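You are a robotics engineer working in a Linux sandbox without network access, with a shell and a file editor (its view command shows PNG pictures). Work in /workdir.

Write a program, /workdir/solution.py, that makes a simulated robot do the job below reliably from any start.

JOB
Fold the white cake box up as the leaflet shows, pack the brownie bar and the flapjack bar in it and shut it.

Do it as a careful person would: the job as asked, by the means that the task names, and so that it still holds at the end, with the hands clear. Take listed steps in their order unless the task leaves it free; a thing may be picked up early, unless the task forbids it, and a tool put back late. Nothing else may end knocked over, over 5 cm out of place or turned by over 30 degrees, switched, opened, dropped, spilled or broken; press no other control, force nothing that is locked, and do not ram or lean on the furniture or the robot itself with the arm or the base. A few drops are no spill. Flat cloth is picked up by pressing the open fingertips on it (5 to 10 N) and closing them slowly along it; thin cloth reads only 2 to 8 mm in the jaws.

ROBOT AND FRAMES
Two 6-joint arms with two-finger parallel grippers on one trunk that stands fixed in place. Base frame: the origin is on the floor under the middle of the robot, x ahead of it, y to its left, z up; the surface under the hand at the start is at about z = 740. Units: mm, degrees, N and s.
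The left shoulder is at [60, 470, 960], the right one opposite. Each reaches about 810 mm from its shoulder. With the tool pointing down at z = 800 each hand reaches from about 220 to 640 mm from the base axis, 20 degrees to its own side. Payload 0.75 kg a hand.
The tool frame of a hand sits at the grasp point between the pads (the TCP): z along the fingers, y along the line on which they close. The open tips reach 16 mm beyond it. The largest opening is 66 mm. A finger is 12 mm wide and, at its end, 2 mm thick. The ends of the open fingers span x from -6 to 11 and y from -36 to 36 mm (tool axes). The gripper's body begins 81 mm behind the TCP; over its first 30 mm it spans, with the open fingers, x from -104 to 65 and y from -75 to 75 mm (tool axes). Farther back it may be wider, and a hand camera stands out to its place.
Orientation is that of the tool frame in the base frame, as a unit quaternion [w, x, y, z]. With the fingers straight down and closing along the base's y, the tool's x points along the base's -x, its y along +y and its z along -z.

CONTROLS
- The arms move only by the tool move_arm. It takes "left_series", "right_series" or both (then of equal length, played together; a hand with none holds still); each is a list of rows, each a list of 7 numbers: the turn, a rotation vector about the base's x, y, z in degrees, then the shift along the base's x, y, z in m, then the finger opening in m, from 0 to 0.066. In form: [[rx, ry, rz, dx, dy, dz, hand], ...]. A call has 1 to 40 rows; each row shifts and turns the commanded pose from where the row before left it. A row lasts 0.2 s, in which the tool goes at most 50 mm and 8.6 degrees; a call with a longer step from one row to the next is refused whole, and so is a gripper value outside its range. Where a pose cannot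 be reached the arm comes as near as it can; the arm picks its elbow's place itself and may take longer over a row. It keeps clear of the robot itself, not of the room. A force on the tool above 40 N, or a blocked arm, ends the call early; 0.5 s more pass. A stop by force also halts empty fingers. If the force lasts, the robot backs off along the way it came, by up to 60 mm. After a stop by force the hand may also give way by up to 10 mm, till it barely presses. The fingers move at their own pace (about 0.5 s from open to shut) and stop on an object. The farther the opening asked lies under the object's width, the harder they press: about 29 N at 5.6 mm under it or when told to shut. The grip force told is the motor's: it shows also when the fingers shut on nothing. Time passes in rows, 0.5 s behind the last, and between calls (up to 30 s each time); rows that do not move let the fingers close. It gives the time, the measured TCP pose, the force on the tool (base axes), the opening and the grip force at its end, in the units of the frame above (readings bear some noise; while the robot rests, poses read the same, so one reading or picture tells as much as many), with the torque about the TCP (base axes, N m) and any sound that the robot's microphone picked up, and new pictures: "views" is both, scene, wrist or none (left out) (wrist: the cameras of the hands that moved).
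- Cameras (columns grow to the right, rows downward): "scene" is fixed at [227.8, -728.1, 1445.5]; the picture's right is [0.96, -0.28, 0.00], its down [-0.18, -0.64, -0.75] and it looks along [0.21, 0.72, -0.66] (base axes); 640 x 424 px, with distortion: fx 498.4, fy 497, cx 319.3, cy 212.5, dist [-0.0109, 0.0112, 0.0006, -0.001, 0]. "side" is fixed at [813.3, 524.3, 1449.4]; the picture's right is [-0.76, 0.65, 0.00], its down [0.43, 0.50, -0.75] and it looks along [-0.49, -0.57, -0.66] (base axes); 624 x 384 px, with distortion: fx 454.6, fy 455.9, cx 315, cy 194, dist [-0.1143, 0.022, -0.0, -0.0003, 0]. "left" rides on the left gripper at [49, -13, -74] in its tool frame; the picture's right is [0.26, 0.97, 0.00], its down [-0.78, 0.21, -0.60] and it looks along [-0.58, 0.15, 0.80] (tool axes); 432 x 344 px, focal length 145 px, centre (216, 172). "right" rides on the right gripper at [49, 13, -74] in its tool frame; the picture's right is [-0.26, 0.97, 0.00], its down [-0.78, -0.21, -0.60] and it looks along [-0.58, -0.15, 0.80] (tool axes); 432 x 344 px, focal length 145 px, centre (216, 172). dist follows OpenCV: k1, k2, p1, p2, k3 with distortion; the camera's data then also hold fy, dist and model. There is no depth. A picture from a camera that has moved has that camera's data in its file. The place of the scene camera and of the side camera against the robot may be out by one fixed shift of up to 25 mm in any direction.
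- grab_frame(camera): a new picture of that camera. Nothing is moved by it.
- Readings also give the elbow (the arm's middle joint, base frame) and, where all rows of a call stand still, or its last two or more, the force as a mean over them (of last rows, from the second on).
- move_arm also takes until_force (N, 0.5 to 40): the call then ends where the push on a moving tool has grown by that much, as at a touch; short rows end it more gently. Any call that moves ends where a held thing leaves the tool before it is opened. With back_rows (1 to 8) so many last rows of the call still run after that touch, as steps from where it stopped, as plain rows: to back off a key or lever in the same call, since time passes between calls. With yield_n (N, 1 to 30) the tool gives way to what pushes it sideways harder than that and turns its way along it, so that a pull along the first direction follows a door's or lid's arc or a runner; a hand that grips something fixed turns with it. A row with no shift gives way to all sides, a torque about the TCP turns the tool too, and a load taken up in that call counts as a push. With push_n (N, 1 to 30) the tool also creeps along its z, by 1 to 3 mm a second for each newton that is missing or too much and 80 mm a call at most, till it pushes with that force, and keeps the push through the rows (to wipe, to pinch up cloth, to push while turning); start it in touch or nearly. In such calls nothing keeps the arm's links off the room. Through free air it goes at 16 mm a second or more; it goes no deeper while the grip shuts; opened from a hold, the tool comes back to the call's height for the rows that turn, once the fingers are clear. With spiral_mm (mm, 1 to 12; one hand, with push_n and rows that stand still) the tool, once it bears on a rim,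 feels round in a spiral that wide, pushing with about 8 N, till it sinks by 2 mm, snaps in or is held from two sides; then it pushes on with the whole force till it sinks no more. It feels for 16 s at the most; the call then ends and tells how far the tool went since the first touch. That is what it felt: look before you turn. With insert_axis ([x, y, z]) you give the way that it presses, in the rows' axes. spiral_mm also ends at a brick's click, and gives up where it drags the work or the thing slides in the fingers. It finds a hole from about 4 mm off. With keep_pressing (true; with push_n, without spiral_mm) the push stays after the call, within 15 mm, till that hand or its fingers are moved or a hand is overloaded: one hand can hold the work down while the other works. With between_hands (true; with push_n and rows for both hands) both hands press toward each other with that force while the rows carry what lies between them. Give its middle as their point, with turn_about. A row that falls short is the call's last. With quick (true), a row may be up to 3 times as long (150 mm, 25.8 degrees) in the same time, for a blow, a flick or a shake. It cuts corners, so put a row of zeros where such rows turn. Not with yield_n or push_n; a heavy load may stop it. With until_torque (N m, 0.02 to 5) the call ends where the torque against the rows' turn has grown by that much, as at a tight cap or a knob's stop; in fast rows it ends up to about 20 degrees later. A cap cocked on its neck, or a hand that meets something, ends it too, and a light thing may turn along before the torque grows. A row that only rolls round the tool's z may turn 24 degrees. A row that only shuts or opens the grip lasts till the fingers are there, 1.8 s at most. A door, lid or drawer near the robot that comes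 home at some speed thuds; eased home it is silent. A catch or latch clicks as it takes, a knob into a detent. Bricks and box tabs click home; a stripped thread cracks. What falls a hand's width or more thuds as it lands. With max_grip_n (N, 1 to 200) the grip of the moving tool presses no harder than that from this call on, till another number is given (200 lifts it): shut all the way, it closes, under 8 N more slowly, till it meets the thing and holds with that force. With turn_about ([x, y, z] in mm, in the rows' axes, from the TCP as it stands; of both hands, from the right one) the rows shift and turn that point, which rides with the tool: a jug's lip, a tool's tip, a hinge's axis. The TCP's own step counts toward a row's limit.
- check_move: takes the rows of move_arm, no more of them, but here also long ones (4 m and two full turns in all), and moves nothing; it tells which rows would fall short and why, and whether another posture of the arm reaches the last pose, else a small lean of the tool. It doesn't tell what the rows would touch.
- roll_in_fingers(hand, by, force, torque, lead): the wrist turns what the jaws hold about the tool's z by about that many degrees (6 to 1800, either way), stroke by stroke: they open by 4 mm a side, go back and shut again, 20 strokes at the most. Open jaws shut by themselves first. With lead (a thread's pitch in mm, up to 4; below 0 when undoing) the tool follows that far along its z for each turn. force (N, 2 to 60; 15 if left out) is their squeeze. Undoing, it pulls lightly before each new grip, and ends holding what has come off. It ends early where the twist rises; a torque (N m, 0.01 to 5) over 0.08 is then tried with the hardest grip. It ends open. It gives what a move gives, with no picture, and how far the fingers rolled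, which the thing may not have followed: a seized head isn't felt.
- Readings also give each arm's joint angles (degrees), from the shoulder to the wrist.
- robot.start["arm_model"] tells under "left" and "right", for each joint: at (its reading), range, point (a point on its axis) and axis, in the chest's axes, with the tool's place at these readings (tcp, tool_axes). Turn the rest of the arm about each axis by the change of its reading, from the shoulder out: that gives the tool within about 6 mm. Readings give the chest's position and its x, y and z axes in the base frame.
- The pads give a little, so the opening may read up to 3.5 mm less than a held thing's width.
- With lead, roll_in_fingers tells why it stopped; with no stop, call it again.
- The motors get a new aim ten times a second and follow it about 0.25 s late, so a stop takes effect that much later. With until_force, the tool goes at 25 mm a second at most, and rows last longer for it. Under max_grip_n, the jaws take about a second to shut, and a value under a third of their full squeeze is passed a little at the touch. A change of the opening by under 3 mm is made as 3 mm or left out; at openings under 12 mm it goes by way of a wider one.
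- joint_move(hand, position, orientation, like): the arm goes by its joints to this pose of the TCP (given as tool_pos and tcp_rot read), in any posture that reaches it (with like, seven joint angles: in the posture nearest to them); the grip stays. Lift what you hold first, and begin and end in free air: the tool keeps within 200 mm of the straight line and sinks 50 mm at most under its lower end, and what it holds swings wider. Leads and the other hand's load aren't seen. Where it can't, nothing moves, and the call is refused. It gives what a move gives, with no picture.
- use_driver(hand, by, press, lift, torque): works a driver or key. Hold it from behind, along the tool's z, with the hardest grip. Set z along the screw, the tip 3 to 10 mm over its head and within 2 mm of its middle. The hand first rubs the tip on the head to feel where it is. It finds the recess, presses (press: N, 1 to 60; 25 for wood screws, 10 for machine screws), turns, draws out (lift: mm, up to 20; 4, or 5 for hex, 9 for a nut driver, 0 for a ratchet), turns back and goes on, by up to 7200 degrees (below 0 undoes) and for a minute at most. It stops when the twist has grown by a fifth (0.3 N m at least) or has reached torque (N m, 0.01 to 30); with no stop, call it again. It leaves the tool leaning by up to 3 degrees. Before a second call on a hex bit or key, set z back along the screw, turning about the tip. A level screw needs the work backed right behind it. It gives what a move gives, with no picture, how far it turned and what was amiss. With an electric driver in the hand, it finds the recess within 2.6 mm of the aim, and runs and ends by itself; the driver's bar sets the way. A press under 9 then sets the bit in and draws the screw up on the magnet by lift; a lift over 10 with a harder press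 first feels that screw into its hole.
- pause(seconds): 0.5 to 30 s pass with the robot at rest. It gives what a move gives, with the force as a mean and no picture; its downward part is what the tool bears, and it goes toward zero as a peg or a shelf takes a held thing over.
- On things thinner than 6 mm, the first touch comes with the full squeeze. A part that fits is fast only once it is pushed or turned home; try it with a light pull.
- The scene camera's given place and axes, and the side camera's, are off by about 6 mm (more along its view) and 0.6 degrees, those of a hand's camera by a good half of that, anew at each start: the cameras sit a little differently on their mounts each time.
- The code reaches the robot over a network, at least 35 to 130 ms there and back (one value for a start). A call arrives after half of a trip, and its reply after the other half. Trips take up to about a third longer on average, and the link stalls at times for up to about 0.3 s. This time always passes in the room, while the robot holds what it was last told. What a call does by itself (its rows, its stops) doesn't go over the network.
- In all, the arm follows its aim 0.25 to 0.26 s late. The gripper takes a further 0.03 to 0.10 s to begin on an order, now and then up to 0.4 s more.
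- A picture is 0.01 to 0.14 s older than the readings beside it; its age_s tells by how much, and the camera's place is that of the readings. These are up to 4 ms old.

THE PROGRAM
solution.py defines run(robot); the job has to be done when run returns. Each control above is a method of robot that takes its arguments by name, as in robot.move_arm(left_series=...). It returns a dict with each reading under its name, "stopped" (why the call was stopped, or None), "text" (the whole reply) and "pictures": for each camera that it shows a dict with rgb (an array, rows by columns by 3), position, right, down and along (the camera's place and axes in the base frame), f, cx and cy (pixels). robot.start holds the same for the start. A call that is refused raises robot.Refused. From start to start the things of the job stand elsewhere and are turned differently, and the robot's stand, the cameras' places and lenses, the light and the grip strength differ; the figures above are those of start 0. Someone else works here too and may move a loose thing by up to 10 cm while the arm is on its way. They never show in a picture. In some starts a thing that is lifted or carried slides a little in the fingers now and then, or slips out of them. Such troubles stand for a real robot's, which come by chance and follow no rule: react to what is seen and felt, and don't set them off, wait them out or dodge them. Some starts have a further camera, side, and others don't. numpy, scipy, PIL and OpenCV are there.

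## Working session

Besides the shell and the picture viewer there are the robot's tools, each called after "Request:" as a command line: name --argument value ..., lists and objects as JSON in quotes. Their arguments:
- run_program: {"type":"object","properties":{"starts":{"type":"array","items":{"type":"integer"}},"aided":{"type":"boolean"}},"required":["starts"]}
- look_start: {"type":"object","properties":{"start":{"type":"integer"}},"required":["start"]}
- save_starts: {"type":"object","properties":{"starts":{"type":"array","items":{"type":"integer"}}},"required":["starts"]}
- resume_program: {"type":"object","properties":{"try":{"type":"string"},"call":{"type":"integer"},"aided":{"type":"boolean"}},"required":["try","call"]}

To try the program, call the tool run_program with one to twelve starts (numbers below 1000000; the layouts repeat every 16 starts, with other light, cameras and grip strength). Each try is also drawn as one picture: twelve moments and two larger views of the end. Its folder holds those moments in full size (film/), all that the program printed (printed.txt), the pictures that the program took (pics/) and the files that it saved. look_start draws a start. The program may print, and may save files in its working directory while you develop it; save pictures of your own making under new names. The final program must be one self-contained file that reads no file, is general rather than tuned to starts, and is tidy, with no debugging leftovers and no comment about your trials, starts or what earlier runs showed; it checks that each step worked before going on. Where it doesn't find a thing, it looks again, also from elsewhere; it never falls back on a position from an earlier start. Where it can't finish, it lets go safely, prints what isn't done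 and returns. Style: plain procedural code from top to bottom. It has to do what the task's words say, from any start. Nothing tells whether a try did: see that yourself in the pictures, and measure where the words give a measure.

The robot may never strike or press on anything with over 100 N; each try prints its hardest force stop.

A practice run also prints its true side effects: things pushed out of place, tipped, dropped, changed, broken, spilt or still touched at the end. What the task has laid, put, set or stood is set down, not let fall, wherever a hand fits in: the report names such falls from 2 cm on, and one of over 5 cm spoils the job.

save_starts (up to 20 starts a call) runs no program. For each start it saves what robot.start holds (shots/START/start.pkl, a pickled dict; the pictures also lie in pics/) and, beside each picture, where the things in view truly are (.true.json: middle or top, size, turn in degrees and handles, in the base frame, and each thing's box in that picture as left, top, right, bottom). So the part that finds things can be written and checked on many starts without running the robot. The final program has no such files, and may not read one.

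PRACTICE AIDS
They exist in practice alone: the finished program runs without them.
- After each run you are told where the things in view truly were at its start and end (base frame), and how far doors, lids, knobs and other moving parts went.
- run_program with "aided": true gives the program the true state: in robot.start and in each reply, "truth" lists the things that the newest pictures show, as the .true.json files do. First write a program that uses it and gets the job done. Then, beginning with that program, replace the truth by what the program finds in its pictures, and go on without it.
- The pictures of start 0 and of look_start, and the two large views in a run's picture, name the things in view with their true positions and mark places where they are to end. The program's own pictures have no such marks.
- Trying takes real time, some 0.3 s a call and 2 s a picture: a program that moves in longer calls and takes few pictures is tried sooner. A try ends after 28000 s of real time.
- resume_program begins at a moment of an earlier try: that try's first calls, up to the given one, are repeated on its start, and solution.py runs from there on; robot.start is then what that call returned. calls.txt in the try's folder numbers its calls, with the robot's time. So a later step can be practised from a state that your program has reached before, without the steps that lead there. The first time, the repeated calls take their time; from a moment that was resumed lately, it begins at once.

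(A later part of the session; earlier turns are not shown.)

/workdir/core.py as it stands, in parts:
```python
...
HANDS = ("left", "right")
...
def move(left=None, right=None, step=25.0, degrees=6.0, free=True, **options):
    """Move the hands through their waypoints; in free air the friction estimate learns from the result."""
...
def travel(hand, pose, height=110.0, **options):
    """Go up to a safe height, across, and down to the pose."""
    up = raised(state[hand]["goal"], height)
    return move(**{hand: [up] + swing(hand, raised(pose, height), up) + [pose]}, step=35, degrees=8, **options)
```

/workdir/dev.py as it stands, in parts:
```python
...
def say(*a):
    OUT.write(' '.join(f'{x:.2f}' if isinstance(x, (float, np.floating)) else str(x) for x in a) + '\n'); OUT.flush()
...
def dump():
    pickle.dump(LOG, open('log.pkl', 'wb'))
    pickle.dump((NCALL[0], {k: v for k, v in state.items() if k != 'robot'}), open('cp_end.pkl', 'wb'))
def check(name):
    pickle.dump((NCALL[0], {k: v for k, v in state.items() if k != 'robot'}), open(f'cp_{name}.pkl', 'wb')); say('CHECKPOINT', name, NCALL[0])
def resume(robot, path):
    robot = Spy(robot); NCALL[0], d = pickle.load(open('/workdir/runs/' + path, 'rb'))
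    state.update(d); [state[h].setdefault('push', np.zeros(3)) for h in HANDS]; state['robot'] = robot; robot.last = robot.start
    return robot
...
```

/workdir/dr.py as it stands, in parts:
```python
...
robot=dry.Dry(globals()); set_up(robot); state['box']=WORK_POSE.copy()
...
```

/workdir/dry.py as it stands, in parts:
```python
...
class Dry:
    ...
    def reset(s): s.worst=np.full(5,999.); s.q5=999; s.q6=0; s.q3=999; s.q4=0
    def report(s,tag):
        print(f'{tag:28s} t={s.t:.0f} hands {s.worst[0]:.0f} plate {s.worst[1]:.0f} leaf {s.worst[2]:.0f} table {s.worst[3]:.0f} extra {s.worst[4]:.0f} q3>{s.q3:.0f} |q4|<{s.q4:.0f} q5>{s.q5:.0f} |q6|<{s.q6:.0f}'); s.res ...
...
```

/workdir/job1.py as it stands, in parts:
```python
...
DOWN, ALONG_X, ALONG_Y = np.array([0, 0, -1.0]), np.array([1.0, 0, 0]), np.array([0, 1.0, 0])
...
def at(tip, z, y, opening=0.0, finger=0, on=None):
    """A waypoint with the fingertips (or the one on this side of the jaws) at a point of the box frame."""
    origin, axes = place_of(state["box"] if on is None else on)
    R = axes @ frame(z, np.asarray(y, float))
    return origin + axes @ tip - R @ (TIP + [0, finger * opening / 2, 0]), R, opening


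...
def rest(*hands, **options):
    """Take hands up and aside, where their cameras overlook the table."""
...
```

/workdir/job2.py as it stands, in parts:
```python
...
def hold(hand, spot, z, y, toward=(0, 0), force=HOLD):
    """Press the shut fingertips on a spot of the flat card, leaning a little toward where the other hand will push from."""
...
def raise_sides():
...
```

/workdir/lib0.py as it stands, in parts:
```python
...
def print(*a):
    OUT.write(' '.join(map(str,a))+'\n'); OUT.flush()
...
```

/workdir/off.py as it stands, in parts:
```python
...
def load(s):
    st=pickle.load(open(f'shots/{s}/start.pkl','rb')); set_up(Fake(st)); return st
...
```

```bash
cd /workdir && cat job1.py job2.py dev.py exp/e12.py exp/e14.py mk.sh out.sh
```

```text
# ---------------------------------------------------------------- poses and looks

WORK_POSE = np.array([390.0, -40.0, 0.0])   # where both arms reach all round the box
BASE = (0.0, 0.0, 0.0)
DOWN, ALONG_X, ALONG_Y = np.array([0, 0, -1.0]), np.array([1.0, 0, 0]), np.array([0, 1.0, 0])
# Fingertips, finger direction and closing direction of the right hand's calibration poses.
SURVEY = [((330, -180, 90), (0.2, 0.8, -1), (0, 1, 0)), ((420, -220, 130), (-0.5, 0.7, -1), (1, 0, 0)),
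          ((400, -80, 100), (0, 0, -1), (1, 0, 0)), ((330, 20, 90), (0.4, -0.2, -1), (1, 1, 0)),
          ((370, -160, 100), (-0.5, -0.5, -1), (-1, 0, 0)), ((420, -80, 160), (-0.5, 0.7, -1), (-1, -1, 0)),
          ((380, 20, 160), (0.6, 0.4, -1), (-1, -1, 0)), ((350, -190, 160), (0.6, -0.6, -1), (-1, -1, 0))]


def at(tip, z, y, opening=0.0, finger=0, on=None):
    """A waypoint with the fingertips (or the one on this side of the jaws) at a point of the box frame."""
    origin, axes = place_of(state["box"] if on is None else on)
    R = axes @ frame(z, np.asarray(y, float))
    return origin + axes @ tip - R @ (TIP + [0, finger * opening / 2, 0]), R, opening


def mirrored(hand, tip, z, y):
    """A pose given for the right hand, as it is for this hand."""
    flip = np.array([1, 1 if hand == "right" else -1, 1])
    return flip * tip, flip * z, flip * y * flip[1]


def rest(*hands, **options):
    """Take hands up and aside, where their cameras overlook the table."""
    ways = {}
    for hand in hands:
        up = raised(state[hand]["goal"], 130)
        ways[hand] = [up] + swing(hand, at(*mirrored(hand, (330, -300, 230), (0, 0.15, -1), ALONG_Y), 66, on=BASE), up)
    return move(**ways, step=35, degrees=8, **options)


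def look(*cameras):
    return [view for camera in cameras for view in views_in(state["robot"].grab_frame(camera=camera))]


def grip(hand, opening, force=200):
    state[hand]["opening"] = opening
    rows = [[0.0] * 6 + [opening / 1000]] * 2
    return take_readings(state["robot"].move_arm(**{hand + "_series": rows}, max_grip_n=force))[hand + "_width"]


def calibrate(poses):
    """Find the flat blank, and the errors of the arms and cameras from pictures of it."""
    for _ in range(3):
        overview = views_in(rest(*HANDS, views="both"))
        views = []
        for hand in HANDS:
            for pose in poses:
                views += views_in(move(**{hand: swing(hand, at(*mirrored(hand, *pose), 66, on=BASE))},
                                       step=35, degrees=8, views="wrist"))
            overview += views_in(rest(hand, views="wrist"))
        score, state["box"] = search_blank(overview + views)
        fit_box(overview, flat_edges(), (20, 14, 9, 5), calibrate=True)
        agreeing = fit_box(overview + views, flat_edges(), (20, 14, 9, 5, 3, 3), calibrate=True)
        for hand in HANDS:
            state[hand]["goal"] = true_pose(state[hand], state[hand]["q"])
        note("calibrate", score, agreeing, overview + views)
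        if np.sum(agreeing < 25) <= len(agreeing) // 5:
            return
    raise Failed("the flat box isn't seen clearly")


def locate_blank(views):
    """Measure the flat blank's pose again; search for it if it isn't where it was."""
    if fit_box(views, flat_edges(), (12, 7, 4, 3)).sum() < 60 * len(views):
        views = views + look("scene", *HANDS)
        state["box"] = search_blank(views)[1]
        if fit_box(views, flat_edges(), (12, 7, 4, 3)).sum() < 150:
            raise Failed("the flat box isn't seen")


# ---------------------------------------------------------------- the bars

BARS = ("brownie", "flapjack")
BAR_GRIP = 4.0      # N, well under what dents cake


def find_bar(name):
    """Pose of a bar, seen from the resting hands or else from over the table's left half."""
    views = views_in(rest(*HANDS, views="both"))
    for tip in ((400, 200, 200), (450, 50, 200), None):
        score, pose = search_bar(views, name)
        if score > 0.45:
            return pose
        if tip:
            views = views_in(travel("left", at(tip, (0.2, -0.3, -1), ALONG_Y, 66, on=BASE), 180, views="both"))
    raise Failed("the %s bar isn't seen" % name)


def over_bar(pose, height, lean, opening=66):
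    """Waypoint of the left hand across a bar, with a lean across and along it."""
    return at((0, 0, height), (lean[0], -lean[1], -1), ALONG_X, opening, on=pose)


def plan_carry(pose, goals):
    """The way round and the lean with which the left hand reaches a bar and one of the goals."""
    for lean in [(across, along) for across in (0, 0.12, -0.12) for along in (0, 0.3, 0.55, 0.85)]:
        options = []
        for source in (pose, pose + [0, 0, 180]):
            for goal in goals:
                q = [posture("left", over_bar(place, height, lean)) for place in (source, goal) for height in (5, 70)]
                if all(angles is not None and angles[2] > 0.4 for angles in q):
                    options.append((abs(q[0][5] - 0.5) + abs(q[2][5] - 0.5), source, goal))
        if options:
            return (*min(options, key=lambda option: option[0])[1:], lean)
    return None


def carry_bar(name, pose, goals, floor=0.0, clearance=10.0):
    """Pick a bar up lightly with the left hand and set it down at a goal.  False if it got away."""
    for _ in range(4):
        plan = plan_carry(pose, goals)
        if plan is None:
            return False
        pose, goal, lean = plan
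        hover = over_bar(pose, 36, lean)
        if np.linalg.norm(hover[0] - state["left"]["goal"][0]) > 40:
            travel("left", hover, 90)
        score, seen = search_bar(views_in(move(left=swing("left", hover), views="wrist")), name, pose)
        note("bar", name, score, pose, seen, lean)
        if score < 0.4:
            return False
        seen[2] = pose[2] + (seen[2] - pose[2] + 90) % 180 - 90
        shift, pose = np.abs(seen - pose), seen
        if shift.max() < 8:
            break
    else:
        return False
    move(left=over_bar(pose, 28, lean))
    settle("left", within=2)
    move(left=over_bar(pose, 8, lean), step=8)
    width = grip("left", 0, BAR_GRIP)
    note("gripped", width)
    if abs(width - BAR[0]) < 6:
        height = 8 + floor + clearance
        up = over_bar(pose, height, lean, 0)
        way = [up] + [raised(step, height) for step in swing("left", over_bar(goal, height, lean, 0), up)]
        move(left=way, step=20)
        settle("left", within=2)
        if abs(state["left"]["width"] - BAR[0]) < 6:
            move(left=over_bar(goal, 7 + floor, lean, 0), step=6, free=False)
    held = abs(state["left"]["width"] - BAR[0]) < 6
    note("set down", state["left"]["width"])
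    grip("left", 55 if floor else 66)
    move(left=raised(state["left"]["goal"], 80), step=12)
    return held


def clear_bars():
    """Put the bars that lie where the box will be worked on aside, as far as the left hand reaches them."""
    for _ in range(6):
        views = views_in(rest(*HANDS, views="both"))
        bars = {}
        for name in BARS:
            score, pose = search_bar(views, name)
            bars[name] = pose if score > 0.45 else find_bar(name)
        for name, other in (BARS, BARS[::-1]):
            pose = bars[name]
            nearest = pose[1] - np.abs(place_of(pose)[1][1, :2]) @ BAR[:2] / 2
            spots = [np.array([x, 290.0, 0.0]) for x in (480, 330, 405) if np.hypot(*(bars[other][:2] - [x, 290])) > 120]
            goals = [spot + [0, 0, yaw] for spot in spots[:1] for yaw in (0, 45, 90)]
            if nearest < WORK_POSE[1] + 240 and plan_carry(pose, goals):
                carry_bar(name, pose, goals)
                break
        else:
            return


# ---------------------------------------------------------------- sliding the box

def slide(goal, spots):
    """Press the shut fingers on spots of the card and slide it to a pose."""
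    leans = {"left": (0.3, -0.6, -1), "right": (0, 0.1, -1)}

    def fingers(pose, height):
        origin, axes = place_of(pose)
        return {hand: at(origin + axes @ [*spot, height] - [0, 0, TABLE], leans[hand], ALONG_Y, on=BASE)
                for hand, spot in spots.items()}

    start = state["box"].copy()
    for hand, pose in fingers(start, 30).items():
        travel(hand, pose)
    locate_blank(look(*spots))
    if np.abs(state["box"] - start).max() > 10:
        return
    start = state["box"].copy()
    move(**fingers(start, 14), step=8)
    move(**fingers(start, -2), step=5, free=False)
    count = int(max(np.linalg.norm((goal - start)[:2]) / 12, abs(goal[2] - start[2]) / 4)) + 1
    path = [fingers(start + (goal - start) * (i + 1) / count, -2) for i in range(count)]
    move(**{hand: [poses[hand] for poses in path] for hand in spots}, free=False)
    note("slid", *spots)
    state["box"] = goal.copy()
    locate_blank(views_in(move(**fingers(goal, 70), step=15, views="both")))


def bring_blank():
    """Slide the flat blank to the work pose, with the bars out of its way."""
    for _ in range(6):
        clear_bars()
        locate_blank(look("scene", *HANDS))
        off = WORK_POSE - state["box"]
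        note("blank", off)
        if np.abs(off[:2]).max() < 8 and abs(off[2]) < 3:
            return
        origin, axes = place_of(state["box"])
        beyond = np.hypot(*((origin + axes @ [0, 50, 0])[:2] - state["left"]["point"][1][:2])) - 660
        if beyond > 0:
            slide(state["box"] + [*unit(off[:2]) * (beyond + 30), 0], {"right": (0, -180)})
        else:
            slide(WORK_POSE, {"left": (0, 50), "right": (0, -180)})
    raise Failed("the flat box doesn't slide to where both hands reach it")

# ---------------------------------------------------------------- folding

HOLD = 26.0     # N with which one hand keeps the card in place


def hold(hand, spot, z, y, toward=(0, 0), force=HOLD):
    """Press the shut fingertips on a spot of the flat card, leaning a little toward where the other hand will push from."""
    travel(hand, at((*spot, 16), z, y))
    settle(hand, within=2, tries=2)
    move(**{hand: at((*spot, 2), z, y)}, step=4, free=False)
    note("touch", hand)
    bear(hand, place_of(state["box"])[1] @ [6 * toward[0], 6 * toward[1], -force])
    note("press", hand)


def pad_by(hinge, outward, y):
    """Waypoints for the pad of an open hand beside a flat flap: by distance outward from its hinge, height and push."""
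    outward = np.array([*outward, 0.0])

    def pad(distance, height, push=(0, 0)):
        pose = at([*hinge, height] + distance * outward, DOWN - 0.08 * outward, y, 66, np.sign(outward @ y))
        return *pose, place_of(state["box"])[1] @ (push[0] * outward - push[1] * DOWN)

    return pad


def break_crease(hand, pad, length, push=14.0):
    """Lift a flat flap's edge by the friction of a pad, so that it stays a little off the table."""
    travel(hand, pad(length + 6, 14), 75)
    move(**{hand: [pad(length + 6, -1), pad(length + 6, -1, (0, -7)), pad(length - 1, -1, (-9, -7))]}, step=5, free=False)
    note("in", hand)
    arc = [pad(length * np.cos(a), length * np.sin(a), (-push * np.cos(a) - 3 * np.sin(a), 3 * np.cos(a) - push * np.sin(a)))
           for a in np.radians([0, 8, 17, 26, 35])]
    move(**{hand: arc}, step=10, free=False, views="both")
    note("arc", hand)
    move(**{hand: pad(length + 8, 0.6 * length + 4)}, step=10, free=False, views="both")
    note("off", hand)


def fold_over(hand, pad, length, path):
    """Catch the lifted edge of a flap on the pad and lead it over, along a path of (distance, height)."""
    move(**{hand: [pad(length + 8, 2), pad(length - 2, 2)]}, step=8, free=False)
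    arc = [pad((length - 12) * np.cos(a), 2 + (length - 12) * np.sin(a)) for a in np.radians([10, 25, 45, 70])]
    move(**{hand: arc}, step=6, free=False, views="both")
    note("up", hand)
    move(**{hand: [pad(*point) for point in path]}, step=6, free=False, views="both")
    note("over", hand)
    move(**{hand: [pad(0, length - 10), pad(25, length + 15)]}, step=10, views="both")
    note("free", hand)


def raise_sides():
    hold("left", (0, 25), (0.1, -0.65, -1), -ALONG_X)
    for side in (-1, 1):
        bear("left", place_of(state["box"])[1] @ [6 * side, 0, -HOLD])
        pad = pad_by((side * 81.5, -55), (side, 0), ALONG_X)
        break_crease("right", pad, 53.5)
        fold_over("right", pad, 53.5, [(-12, 38), (-28, 24, (-4, -4))])
        locate_box(look("right", "left"), -140)


def locate_box(views, below):
    agreeing = fit_box(views, flat_edges(below), (10, 6, 3, 3))
    note("located", agreeing, state["box"])

# ---------------------------------------------------------------- development helpers
import pickle, time
np.set_printoptions(precision=1, suppress=True, linewidth=250)
OUT = open('out.txt', 'w'); LOG = []; NCALL = [0]; TRUTH = {}
def say(*a):
    OUT.write(' '.join(f'{x:.2f}' if isinstance(x, (float, np.floating)) else str(x) for x in a) + '\n'); OUT.flush()
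def truth(r):
    t = r.get('truth', [])
    if isinstance(t, dict): t = t['things']
    return {a['name'].replace('white cake box ', '').replace('white cake ', ''): a for a in t}
SHORT = {'right side': 'RS', 'left side': 'LS', 'right front ear': 'RFE', 'left front ear': 'LFE', 'right back ear': 'RBE', 'left back ear': 'LBE', 'front wall': 'FW', 'wall top': 'WT', 'inner wall': 'IW', 'back wall': 'BW', 'lid': 'LID', 'right lid wing': 'RW', 'left lid wing': 'LW', 'lid flap': 'LF'}
def angles(r):
    t = truth(r); b = t.get('box', {}); TRUTH.update(t)
    c = np.r_[b['centre'][:2], (b['yaw'] + 360) % 360 - 180] - state.get('box', 0) if b else ''
    return f"dbox {c}{' tilt %s' % b['tilt'] if b.get('tilt') else ''} " + ' '.join(f"{s}={t[k]['now']:.0f}" for k, s in SHORT.items() if k in t and abs(t[k]['now']) > 0.6)
class Spy:
    def __init__(s, robot): s.robot = robot; s.start = robot.start; s.Refused = robot.Refused
    def __getattr__(s, n):
        def f(**k):
            r = getattr(s.robot, n)(**k); NCALL[0] += 1
            if r.get('pictures'): LOG.append((NCALL[0], r, {h: state[h]['q'].copy() for h in HANDS}, state.get('box'))); TRUTH.update(truth(r))
            if r.get('stopped'): say('  STOP', NCALL[0], r['stopped'][:150])
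            for l in r.get('text', '').split('\n'):
                if 'sound' in l or 'click' in l or 'short' in l: say('  TEXT', NCALL[0], l[:200])
            s.last = r
            return r
        return f
def to_box(p): o, B = place_of(state['box']); return B.T @ (p - o)
def tell(tag, *hands, pic=False):
    r = state['robot'].grab_frame(camera='scene') if pic else state['robot'].last; B = place_of(state['box'])[1]
    say(f"#{NCALL[0]} {tag}", *[f"{h[0].upper()} tip={to_box(tip_of(h))} miss={B.T @ miss_of(h)} F={(B.T @ state[h]['force']).round()} w={state[h]['width']:.0f}" for h in hands], angles(r) if r.get('pictures') else '')
def note(tag, *a):
    if tag == 'calibrate':
        tell('calibrate'); say('   ', a[0], a[1], state['box'])
        for h in HANDS:
            V = [v for v in a[2] if v['name'] == h]; t = find_fingertips(V)
            say('   ', h, state[h]['cal'], None if t is None else (t - fingertip_pixels(V[0], state[h]['cal'])).ravel())
    elif tag == 'slid': tell(tag, *a)
    elif tag == 'blank': tell(f'blank {a[0]}')
    elif a and all(isinstance(x, str) and x in HANDS for x in a): tell(tag, *a)
    else: say(f'#{NCALL[0]}', tag, *a)
def dump():
    pickle.dump(LOG, open('log.pkl', 'wb'))
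    pickle.dump((NCALL[0], {k: v for k, v in state.items() if k != 'robot'}), open('cp_end.pkl', 'wb'))
def check(name):
    pickle.dump((NCALL[0], {k: v for k, v in state.items() if k != 'robot'}), open(f'cp_{name}.pkl', 'wb')); say('CHECKPOINT', name, NCALL[0])
def resume(robot, path):
    robot = Spy(robot); NCALL[0], d = pickle.load(open('/workdir/runs/' + path, 'rb'))
    state.update(d); [state[h].setdefault('push', np.zeros(3)) for h in HANDS]; state['robot'] = robot; robot.last = robot.start
    return robot
def find_fingertips(views):
    """Pixels of the two open fingertips in a hand's camera, or None: the corners that stay dark in all its pictures."""
    light = np.max([view["rgb"].mean(2) for view in views], 0)
    tips = []
    for column, row in np.round(fingertip_pixels(views[0], np.zeros(18))).astype(int):
        window = cv2.resize(light[row - 20:row + 20, column - 20:column + 20], None, fx=5, fy=5)
        dark, ground = np.percentile(window, 2), np.percentile(window[:60], 5)
        if ground < dark + 30:
            return None
        rows, columns = np.nonzero(window < (dark + ground) / 2)
        lean = 0.6 * np.sign(column - views[0]["cx"] + 10)
        first = np.argmin(rows + lean * columns)
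        tips.append([column - 20.4 + columns[first] / 5, row - 20.4 + rows[first] / 5])
    return np.array(tips)


def fingertip_pixels(view, cal):
    mount = view["place"] + cal[-6:-3], turn(np.radians(cal[-3:])) @ view["axes"]
    return project(view, FINGER_CORNERS, mount)


FINGER_CORNERS = np.array([[8.5, -33.0, 16.0], [8.5, 33.0, 16.0]])
def run(robot):
    robot=Spy(robot); set_up(robot)
    try:
        calibrate(SURVEY[::2]); bring_blank(); calibrate(SURVEY); check('cal')
        raise_sides(); check('sides')
    except Failed as e: say('FAILED',e)
    finally: dump()
def run(robot):
    robot=resume(robot,'013_start13/cp_cal.pkl')
    try:
        raise_sides(); check('sides')
    except Failed as e: say('FAILED',e)
    finally: dump()
#!/bin/bash
cat "$@" > /workdir/solution.py; python3 -m py_compile /workdir/solution.py
#!/bin/bash
n=$(ls -d /workdir/runs/* | tail -1 | xargs basename | cut -c1-3); for d in /workdir/runs/${n}_*; do echo "== $d"; if [ -n "$1" ]; then grep -E "$1" $d/out.txt; else cat $d/out.txt; fi; done
```

```bash
cd /workdir && cat runs/016_start13/out.txt; ls runs/016_start13 runs/016_start13/pics | head -70; cat dry.py dr.py d1.py mont.py; ls v pics | head -80
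```

```text
#92 touch L tip=[ 0.7 22.7  5.8] miss=[ 0.7 -2.3  3.8] F=[-8.  9.  9.] w=0 
#93 press L tip=[ 0.5 22.4  5.3] miss=[0. 0. 0.] F=[ 14. -16.  23.] w=0 
#96 in R tip=[-105.3  -54.8    2. ] miss=[-4.2  0.2  0.4] F=[-14.  -7.  13.] w=66 
#97 arc R tip=[-92.6 -56.   30.8] miss=[-0.2 -1.  -2.5] F=[-12.   1.  -8.] w=66 dbox [-1.6  1.   0.7] RS=33
#98 off R tip=[-108.8  -55.4   39.8] miss=[ 1.3 -0.4  1. ] F=[ 7. 13. -5.] w=66 dbox [-1.6  1.   0.7] RS=11
#100 up R tip=[-69.3 -56.7  41.9] miss=[-6.5 -1.7 -1.7] F=[-6. -4. -8.] w=66 dbox [-1.6  1.   0.7] RS=68
#101 over R tip=[-22.5 -54.4  27.9] miss=[-1.9  0.6  1.3] F=[-16. -14.  10.] w=66 dbox [-1.6  1.   0.7] RS=138 RFE=-6 RBE=-6
#102 free R tip=[-74.2 -55.1  72.8] miss=[-0.6 -0.1  1.6] F=[ 9. 12. -5.] w=66 dbox [-1.6  1.   0.7] RS=70
#104 located [53  0] [391.3 -43.2  -2.6]
#107 in R tip=[101.4 -55.6   2.2] miss=[ 0.3 -0.6  0.6] F=[29. 18.  0.] w=66 
#108 arc R tip=[ 90.8 -58.1  30.1] miss=[-1.6 -3.1 -3.2] F=[33. 17. -2.] w=66 dbox [-3.3  2.2 -1.4] RS=70 LS=31
#109 off R tip=[107.5 -56.1  37.8] miss=[-2.6 -1.1 -1. ] F=[-24. -18.   1.] w=66 dbox [-4.3  2.2 -1.4] RS=70 LS=10
#111 up R tip=[ 67.3 -53.9  48.6] miss=[4.5 1.1 5. ] F=[22. 18. -2.] w=66 dbox [-4.3  2.2 -1.4] RS=70 LS=67
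#112 over R tip=[ 21.6 -54.3  31.3] miss=[1.  0.7 4.6] F=[15. 11.  0.] w=66 dbox [-4.3  2.2 -1.4] RS=70 LS=132
#113 free R tip=[ 72.  -58.2  69.8] miss=[-1.6 -3.2 -1.3] F=[-18. -16.  -0.] w=66 dbox [-4.3  2.2 -1.4] RS=70 LS=67
#115 located [68  0] [389.1 -42.5  -3.8]
CHECKPOINT sides 115
runs/016_start13:
calls.txt
cp_end.pkl
cp_sides.pkl
film
film.png
log.pkl
out.txt
pics
printed.txt
solution.py

runs/016_start13/pics:
115_right.json
115_right.png
126_right.json
126_right.png
126_scene.json
126_scene.png
127_right.json
127_right.png
127_scene.json
127_scene.png
129_right.json
129_right.png
129_scene.json
129_scene.png
130_right.json
130_right.png
130_scene.json
130_scene.png
131_right.json
131_right.png
131_scene.json
131_scene.png
132_right.json
132_right.png
133_left.json
133_left.png
137_right.json
137_right.png
137_scene.json
137_scene.png
138_right.json
138_right.png
138_scene.json
138_scene.png
140_right.json
140_right.png
140_scene.json
140_scene.png
141_right.json
141_right.png
141_scene.json
141_scene.png
142_right.json
142_right.png
142_scene.json
142_scene.png
143_right.json
143_right.png
144_left.json
144_left.png
# offline kinematic stand-in for the robot, with a rough clearance model
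import pickle,sys,numpy as np
def hand_balls(p,R,w):
    B=[]
    for s in(-1,1):
        for z,r in((13,3),(5,6),(-8,9),(-25,13),(-45,17),(-68,21)): B.append((3,s*(w/2+r),z,r))
    for y in range(-60,61,20): B.append((0,y,-97,20))
    for y in(-14,14): B+=[(50,y,-84,19),(30,y,-100,16),(-92,y,-115,22),(-60,y,-115,16)]
    for z in(-125,-160,-200): B.append((0,0,z,36))
    B=np.array(B,float); return p+B[:,:3]@R.T,B[:,3]
def balls(g,hand,q=None,w=None):
    arm=g['state'][hand]; q=arm['q'] if q is None else q; p,R=g['true_pose'](arm,q); P=g['forward'](arm,q)[2]
    c,r=hand_balls(p,R,arm['opening'] if w is None else w); t=np.linspace(0,1,7)[:,None]
    return np.vstack([c,P[2]+t*(P[4]-P[2])]),np.r_[r,np.full(7,36.)]
def gap(a,b): return (np.linalg.norm(a[0][:,None]-b[0][None],axis=2)-a[1][:,None]-b[1][None]).min()
def room(b):
    c,r=b; body=np.arange(len(r))>=12
    plate=(np.hypot(np.maximum(c[:,0]-190,0),np.maximum(c[:,2]-835,0))-r).min()
    leaf=(np.maximum((545-c[:,0])*.81+(c[:,2]-740)*.59,c[:,2]-1005)-r).min()
    return plate,leaf,(c[body,2]-740-r[body]).min()
class Dry:
    class Refused(Exception): pass
    def __init__(s,g,st=10):
        s.g=g; s.start=pickle.load(open(f'/workdir/shots/{st}/start.pkl','rb')); s.q=None; s.t=0; s.reset(); s.extra=None
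    def reset(s): s.worst=np.full(5,999.); s.q5=999; s.q6=0; s.q3=999; s.q4=0
    def report(s,tag):
        print(f'{tag:28s} t={s.t:.0f} hands {s.worst[0]:.0f} plate {s.worst[1]:.0f} leaf {s.worst[2]:.0f} table {s.worst[3]:.0f} extra {s.worst[4]:.0f} q3>{s.q3:.0f} |q4|<{s.q4:.0f} q5>{s.q5:.0f} |q6|<{s.q6:.0f}'); s.reset()
    def move_arm(s,left_series=None,right_series=None,**k):
        g=s.g; S=g['state']
        if s.q is None: s.q={h:S[h]['aim'].copy() for h in g['HANDS']}; s.w={h:66. for h in g['HANDS']}
        ser={h:v for h,v in(('left',left_series),('right',right_series)) if v}; n=len(list(ser.values())[0]); s.t+=n*.2+.6; assert n<=40
        cmd={h:g['forward'](S[h],s.q[h])[:2] for h in ser}
        for i in range(n):
            for h,rows in ser.items():
                r=np.array(rows[i]); assert np.linalg.norm(r[:3])<=8.6 and np.linalg.norm(r[3:6])<=.05
                cmd[h]=(cmd[h][0]+r[3:6]*1000,g['turn'](np.radians(r[:3]))@cmd[h][1]); s.q[h],e=g['inverse'](S[h],*cmd[h],s.q[h]); s.w[h]=r[6]*1000
                if e>1: print('SHORT',h,e)
                d=np.degrees(s.q[h]); s.q5=min(s.q5,d[4]); s.q6=max(s.q6,abs(d[5])); s.q3=min(s.q3,d[2]); s.q4=max(s.q4,abs(d[3]))
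            b={h:balls(g,h,s.q[h],s.w[h]) for h in s.q}
            for h in ser: s.worst=np.minimum(s.worst,[gap(b['left'],b['right']),*room(b[h]),s.extra(b[h]) if s.extra else 999])
        return s.reply()
    def reply(s):
        g=s.g; r={'stopped':None,'text':'','pictures':{}}
        for h in s.q:
            p,R=g['forward'](g['state'][h],s.q[h])[:2]; x,y,z,w=g['Rotation'].from_matrix(R).as_quat()
            r.update({h+'_tool_pos':p,h+'_tcp_rot':[w,x,y,z],h+'_joint angles':np.insert(np.degrees(s.q[h]),2,0),h+'_width':s.w[h],h+'_wrist_force':[0,0,0],h+'_grip_force':0})
        return r
    def pause(s,seconds): s.t+=seconds; return s.reply()
    def grab_frame(s,camera): return {'pictures':{}}
import sys,dry,numpy as np
src=''.join(open(f).read() for f in sys.argv[1:-1]); exec(src)
np.set_printoptions(precision=1,suppress=True)
def dead_band(arm,q): return np.zeros((2,6))
def bear(*a): pass
def note(*a): pass
def tell(*a,**k): pass
def check(*a): pass
def say(*a): pass
robot=dry.Dry(globals()); set_up(robot); state['box']=WORK_POSE.copy()
exec(open(sys.argv[-1]).read())
rest(*HANDS); robot.report('rest')
def note(tag,*a): robot.report(tag)
def locate_box(*a): pass
raise_sides()
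import sys,cv2,numpy as np
# mont.py out cols scale files...
out,cols,sc=sys.argv[1],int(sys.argv[2]),float(sys.argv[3])
ims=[]
for f in sys.argv[4:]:
    crop=None
    if '@' in f: f,c=f.split('@'); crop=list(map(int,c.split(',')))
    im=cv2.imread(f)
    if crop: im=im[crop[1]:crop[3],crop[0]:crop[2]]
    im=(255*(im/255.)**0.7).astype('u1')
    im=cv2.resize(im,None,fx=sc,fy=sc,interpolation=cv2.INTER_CUBIC if sc>1 else cv2.INTER_AREA)
    cv2.putText(im,f.split('/')[-1][:-4],(3,12),0,0.42,(0,255,255),1); ims.append(im)
h=max(i.shape[0] for i in ims); w=max(i.shape[1] for i in ims)
M=np.zeros((h*((len(ims)+cols-1)//cols),w*cols,3),'u1')
for k,i in enumerate(ims): M[k//cols*h:k//cols*h+i.shape[0],k%cols*w:k%cols*w+i.shape[1]]=i
cv2.imwrite(out,M)
pics:

v:
a.png
b.png
blank.png
leaf.png
sc0.png
sc1.png
sc2.png
sc3.png
```

View /workdir/v/leaf.png

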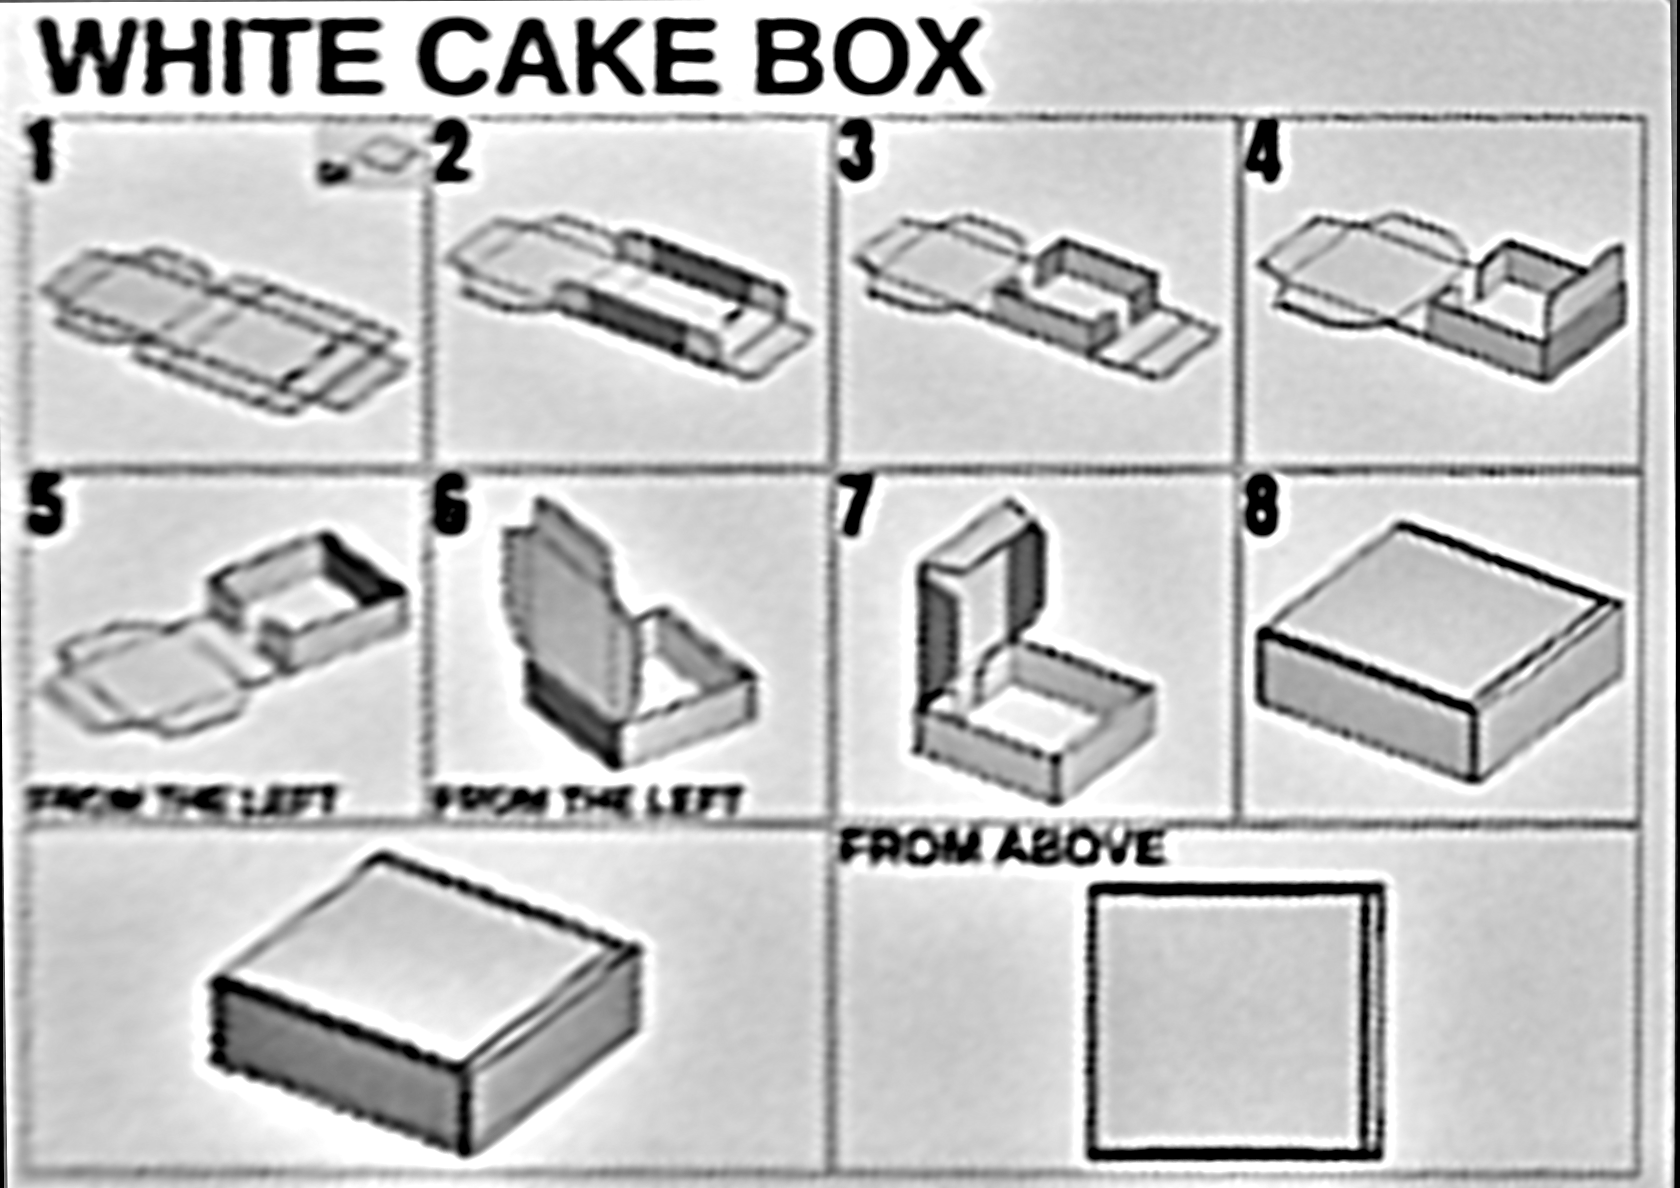

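```bash
cd /workdir && python3 mont.py v/a.png 2 1.3 runs/016_start13/pics/142_scene.png@120,60,560,380 runs/016_start13/pics/143_right.png runs/016_start13/pics/144_left.png runs/016_start13/pics/131_scene.png@120,60,560,380; python3 - <<'E'
import json,glob
f=sorted(glob.glob('/workdir/shots/13/**/*scene*.true.json',recursive=True))[0]
t=json.load(open(f)); t=t['things'] if isinstance(t,dict) else t
for a in t: print(a)
E
```

```text
{'name': 'white cake box', 'centre': [364.0, -102.0, 742.0], 'size': [163.0, 173.0, 3.0], 'yaw': 156.0, 'tilt': 0, 'foot_top_z': [740.0, 743.0], 'box': [265, 195, 376, 286]}
{'name': 'brownie bar', 'centre': [355.0, 180.0, 749.0], 'size': [46.0, 100.0, 18.0], 'yaw': 138.0, 'tilt': 0, 'foot_top_z': [740.0, 758.0], 'box': [149, 306, 216, 340]}
{'name': 'white cake box inside', 'top': [363.0, -104.0, 743.0], 'size': [136.0, 136.0], 'yaw': 156.0}
{'name': 'flapjack bar', 'centre': [493.0, 163.0, 749.0], 'size': [46.0, 100.0, 18.0], 'yaw': 89.0, 'tilt': 0, 'foot_top_z': [740.0, 758.0], 'box': [132, 233, 180, 287]}
{'name': 'white cake box back wall', 'centre': [318.0, -206.0, 742.0], 'moves': 'turns', 'axis': [-0.92, 0.4, 0.0], 'pivot': [329.0, -182.0, 742.0], 'now': -0.0, 'shut_open': [90.0, 0.0], 'box': [354, 191, 405, 267]}
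{'name': 'white cake box right side', 'centre': [264.0, -59.0, 742.0], 'moves': 'turns', 'axis': [0.4, 0.92, 0.0], 'pivot': [289.0, -70.0, 742.0], 'now': 0.0, 'shut_open': [90.0, 0.0], 'box': [282, 267, 383, 313]}
{'name': 'white cake box right back ear', 'centre': [220.0, -162.0, 742.0], 'handles': [[214.0, -185.0, 742.0]], 'moves': 'turns', 'axis': [-0.92, 0.4, 0.0], 'pivot': [231.0, -135.0, 742.0], 'now': 0.0, 'shut_open': [90.0, 0.0], 'box': [375, 262, 411, 292]}
{'name': 'white cake box left side', 'centre': [463.0, -146.0, 742.0], 'moves': 'turns', 'axis': [-0.4, -0.92, 0.0], 'pivot': [438.0, -135.0, 742.0], 'now': -0.0, 'shut_open': [90.0, 0.0], 'box': [263, 175, 352, 210]}
{'name': 'white cake box front wall', 'centre': [409.0, 2.0, 742.0], 'moves': 'turns', 'axis': [0.92, -0.4, 0.0], 'pivot': [398.0, -23.0, 742.0], 'now': -0.0, 'shut_open': [90.0, 0.0], 'box': [238, 211, 280, 292]}
{'name': 'white cake box left back ear', 'centre': [418.0, -249.0, 742.0], 'handles': [[399.0, -265.0, 742.0]], 'moves': 'turns', 'axis': [-0.92, 0.4, 0.0], 'pivot': [430.0, -222.0, 742.0], 'now': 0.0, 'shut_open': [90.0, 0.0], 'box': [345, 173, 381, 195]}
{'name': 'white cake box right front ear', 'centre': [310.0, 44.0, 742.0], 'handles': [[322.0, 63.0, 742.0]], 'moves': 'turns', 'axis': [0.92, -0.4, 0.0], 'pivot': [297.0, 17.0, 742.0], 'now': -0.0, 'shut_open': [90.0, 0.0], 'box': [248, 286, 287, 316]}
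{'name': 'white cake box wall top', 'centre': [421.0, 29.0, 742.0], 'moves': 'turns', 'axis': [0.92, -0.4, 0.0], 'pivot': [419.0, 26.0, 742.0], 'now': 0.0, 'shut_open': [90.0, 0.0], 'box': [235, 217, 249, 291]}
{'name': 'white cake box lid', 'centre': [275.0, -305.0, 741.0], 'moves': 'turns', 'axis': [-0.92, 0.4, 0.0], 'pivot': [308.0, -230.0, 741.0], 'now': 0.0, 'shut_open': [90.0, 0.0], 'box': [381, 179, 480, 260]}
{'name': 'white cake box left front ear', 'centre': [508.0, -42.0, 742.0], 'handles': [[507.0, -17.0, 742.0]], 'moves': 'turns', 'axis': [0.92, -0.4, 0.0], 'pivot': [496.0, -70.0, 742.0], 'now': 0.0, 'shut_open': [90.0, 0.0], 'box': [233, 190, 267, 215]}
{'name': 'white cake box right lid wing', 'centre': [184.0, -269.0, 742.0], 'handles': [[164.0, -274.0, 742.0]], 'moves': 'turns', 'axis': [0.4, 0.92, 0.0], 'pivot': [204.0, -274.0, 741.0], 'now': 0.0, 'shut_open': [90.0, 0.0], 'box': [407, 252, 441, 268]}
{'name': 'white cake box inner wall', 'centre': [433.0, 56.0, 742.0], 'handles': [[440.0, 72.0, 741.0]], 'moves': 'turns', 'axis': [0.92, -0.4, 0.0], 'pivot': [422.0, 32.0, 742.0], 'now': 0.0, 'shut_open': [90.0, 0.0], 'box': [207, 217, 246, 295]}
```

View /workdir/v/a.png

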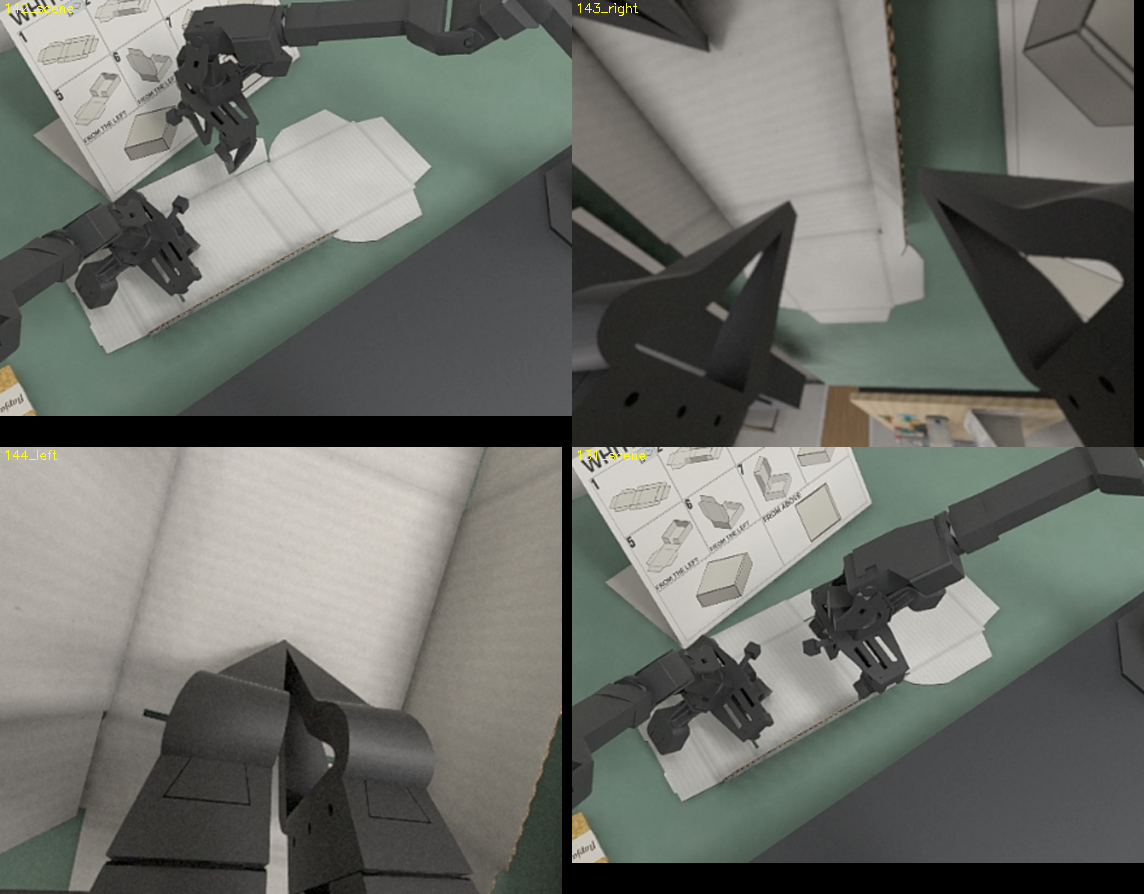

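```bash
cd /workdir && cat > job3.py <<'E'


def fold_ear(hand, side, end):
    """Sweep an ear round with the inner finger and pinch it against its side, so that it springs back to about square."""
    z, y = ((0.05, -0.3, -1), -ALONG_X) if hand == "left" else ((0, 0.15, -1), ALONG_X)

    def pad(across, along, opening, height=28):
        return at((side * across, end * (83.2 + along), height), z, y, opening, -side * y[0])

    travel(hand, pad(122, 36, 0, 70), 85)
    move(**{hand: pad(122, 36, 0)}, step=10)
    note("beside", hand)
    sweep = [(105, 37, 12), (90, 37, 26), (76, 33, 40), (63, 22, 52), (54, 8, 60), (52, -8, 60)]
    move(**{hand: [pad(*point) for point in sweep]}, step=8, free=False, views="both")
    note("square", hand)
    pinch = [(56, -24, 56), (66, -33, 42), (75, -35, 26), (81, -35, 12)]
    move(**{hand: [pad(*point) for point in pinch]}, step=6, free=False, views="both")
    note("pinched", hand)
    move(**{hand: [pad(72, -35, 40), pad(68, -35, 50, 80)]}, step=10, free=False, views="both")
    note("free", hand)


def fold_ears():
    for side in (1, -1):
        fold_ear("right", side, -1)
    rest("left")
    hold("right", (0, -30), (0, 0.65, -1), ALONG_X)
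    for side in (1, -1):
        fold_ear("left", side, 1)
E
cat > d1.py <<'E'
rest(*HANDS); robot.report('rest')
def locate_box(*a): pass
raise_sides(); robot.reset()
def note(tag,*a): robot.report(tag)
fold_ears()
E
python3 dr.py core.py vis.py job1.py job2.py job3.py d1.py
```

```text
rest                         t=3 hands 159 plate 190 leaf 275 table 308 extra 999 q3>71 |q4|<8 q5>70 |q6|<53
beside                       t=54 hands 69 plate 218 leaf 39 table 115 extra 999 q3>53 |q4|<9 q5>59 |q6|<131
square                       t=57 hands 70 plate 206 leaf 38 table 115 extra 999 q3>71 |q4|<9 q5>55 |q6|<123
pinched                      t=59 hands 53 plate 207 leaf 47 table 115 extra 999 q3>64 |q4|<8 q5>57 |q6|<126
free                         t=61 hands 57 plate 216 leaf 47 table 115 extra 999 q3>60 |q4|<8 q5>61 |q6|<127
beside                       t=67 hands 67 plate 28 leaf 76 table 115 extra 999 q3>60 |q4|<10 q5>31 |q6|<137
square                       t=70 hands 60 plate 30 leaf 180 table 115 extra 999 q3>107 |q4|<10 q5>31 |q6|<136
pinched                      t=72 hands 42 plate 48 leaf 182 table 115 extra 999 q3>103 |q4|<8 q5>38 |q6|<139
free                         t=74 hands 45 plate 45 leaf 196 table 115 extra 999 q3>102 |q4|<8 q5>39 |q6|<141
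touch                        t=84 hands 43 plate 74 leaf 113 table 38 extra 999 q3>84 |q4|<57 q5>27 |q6|<142
press                        t=84 hands 999 plate 999 leaf 999 table 999 extra 999 q3>999 |q4|<0 q5>999 |q6|<0
beside                       t=91 hands 137 plate 190 leaf 39 table 103 extra 999 q3>59 |q4|<14 q5>55 |q6|<121
square                       t=94 hands 81 plate 200 leaf 39 table 103 extra 999 q3>63 |q4|<15 q5>50 |q6|<126
pinched                      t=96 hands 60 plate 201 leaf 49 table 103 extra 999 q3>52 |q4|<13 q5>54 |q6|<129
free                         t=99 hands 63 plate 208 leaf 49 table 104 extra 999 q3>47 |q4|<12 q5>59 |q6|<131
beside                       t=104 hands 73 plate 19 leaf 77 table 103 extra 999 q3>47 |q4|<15 q5>25 |q6|<141
square                       t=107 hands 85 plate 21 leaf 180 table 102 extra 999 q3>98 |q4|<16 q5>26 |q6|<138
pinched                      t=110 hands 66 plate 39 leaf 182 table 102 extra 999 q3>92 |q4|<12 q5>33 |q6|<142
free                         t=112 hands 69 plate 36 leaf 196 table 102 extra 999 q3>92 |q4|<10 q5>35 |q6|<145
```

```bash
cd /workdir && tail -3 runs/016_start13/calls.txt | cut -c1-150; cat > exp/e15.py <<'E'
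def run(robot):
    robot=resume(robot,'016_start13/cp_sides.pkl')
    try:
        fold_ears(); check('ears')
    except Failed as e: say('FAILED',e)
    finally: dump()
E
./mk.sh core.py vis.py job1.py job2.py job3.py dev.py exp/e15.py
```

```text
113 276.2 s move_arm
114 276.3 s grab_frame
115 276.3 s grab_frame
```

Request:
resume_program --try "016_start13" --call 115 --aided true

```text
start 13: the program ran to its end; ended at 341 s after 26 calls; force stops 1, the hardest at 49 N; side effects: cake box back is still touched; picture: runs/017_start13/film.png
truly, at the start (base frame, mm): white cake box middle [364.0, -102.0, 742.0], turned 156.0 degrees; brownie bar middle [355.0, 180.0, 749.0], turned 138.0 degrees; white cake box inside top [363.0, -104.0, 743.0], turned 156.0 degrees; flapjack bar middle [493.0, 163.0, 749.0], turned 89.0 degrees; white cake box back wall middle [318.0, -206.0, 742.0], turned to -0.0 degrees (shut 90.0, open 0.0); white cake box right side middle [264.0, -59.0, 742.0], turned to 0.0 degrees (shut 90.0, open 0.0); white cake box right back ear middle [220.0, -162.0, 742.0], turned to 0.0 degrees (shut 90.0, open 0.0); white cake box left side middle [463.0, -146.0, 742.0], turned to -0.0 degrees (shut 90.0, open 0.0); white cake box front wall middle [409.0, 2.0, 742.0], turned to -0.0 degrees (shut 90.0, open 0.0); white cake box left back ear middle [418.0, -249.0, 742.0], turned to 0.0 degrees (shut 90.0, open 0.0); white cake box right front ear middle [310.0, 44.0, 742.0], turned to -0.0 degrees (shut 90.0, open 0.0); white cake box wall top middle [421.0, 29.0, 742.0], turned to 0.0 degrees (shut 90.0, open 0.0); white cake box lid middle [275.0, -305.0, 741.0], turned to 0.0 degrees (shut 90.0, open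 0.0); white cake box left front ear middle [508.0, -42.0, 742.0], turned to 0.0 degrees (shut 90.0, open 0.0); white cake box right lid wing middle [184.0, -269.0, 742.0], turned to 0.0 degrees (shut 90.0, open 0.0); white cake box inner wall middle [433.0, 56.0, 742.0], turned to 0.0 degrees (shut 90.0, open 0.0)
truly, at the end (base frame, mm): white cake box middle [442.0, 15.0, 741.0], turned 180.0 degrees; brownie bar middle [475.0, 296.0, 749.0], turned 83.0 degrees; white cake box inside top [442.0, 14.0, 743.0], turned 180.0 degrees; flapjack bar middle [328.0, 290.0, 749.0], turned 90.0 degrees; white cake box right back ear middle [350.0, -97.0, 766.0], turned to -1.4 degrees (shut 90.0, open 0.0); white cake box back wall middle [442.0, -98.0, 741.0], turned to 0.0 degrees (shut 90.0, open 0.0); white cake box right side middle [351.0, 16.0, 767.0], turned to 70.1 degrees (shut 90.0, open 0.0); white cake box right lid wing middle [344.0, -209.0, 742.0], turned to 0.1 degrees (shut 90.0, open 0.0); white cake box lid middle [441.0, -206.0, 741.0], turned to 0.0 degrees (shut 90.0, open 0.0); white cake box left back ear middle [530.0, -97.0, 767.0], turned to 8.1 degrees (shut 90.0, open 0.0); white cake box right front ear middle [351.0, 128.0, 766.0], turned to -0.5 degrees (shut 90.0, open 0.0); white cake box left side middle [534.0, 15.0, 766.0], turned to 66.7 degrees (shut 90.0, open 0.0); white cake box left lid wing middle [539.0, -210.0, 742.0], turned to 0.2 degrees (shut 90.0, open 0.0); white cake box front wall middle [442.0, 129.0, 742.0], turned to 0.0 degrees (shut 90.0, open 0.0); white cake box lid flap middle [441.0, -309.0, 742.0], turned to 0.1 degrees (shut 90.0, open 0.0); white cake box wall top middle [442.0, 158.0, 742.0], turned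 to 0.0 degrees (shut 90.0, open 0.0)
truly, parts that move: white cake box back wall turns from 90 (shut) to 0 (open) degrees: -0 at the start, -3.7 to 0.1 on the way, 0 at the end; white cake box right side turns from 90 (shut) to 0 (open) degrees: 0 at the start, 0 to 138.5 on the way, 70.1 at the end; white cake box right back ear turns from 90 (shut) to 0 (open) degrees: 0 at the start, -6.2 to 1.6 on the way, -1.4 at the end; white cake box left side turns from 90 (shut) to 0 (open) degrees: -0 at the start, -0 to 132.3 on the way, 66.7 at the end; white cake box front wall turns from 90 (shut) to 0 (open) degrees: -0 at the start, -0 to 0.9 on the way, 0 at the end; white cake box left back ear turns from 90 (shut) to 0 (open) degrees: 0 at the start, 0 to 21 on the way, 8.1 at the end; white cake box right front ear turns from 90 (shut) to 0 (open) degrees: -0 at the start, -6.3 to -0 on the way, -0.5 at the end; white cake box wall top turns from 90 (shut) to 0 (open) degrees: 0 at the start, 0 to 0 on the way, 0 at the end
```

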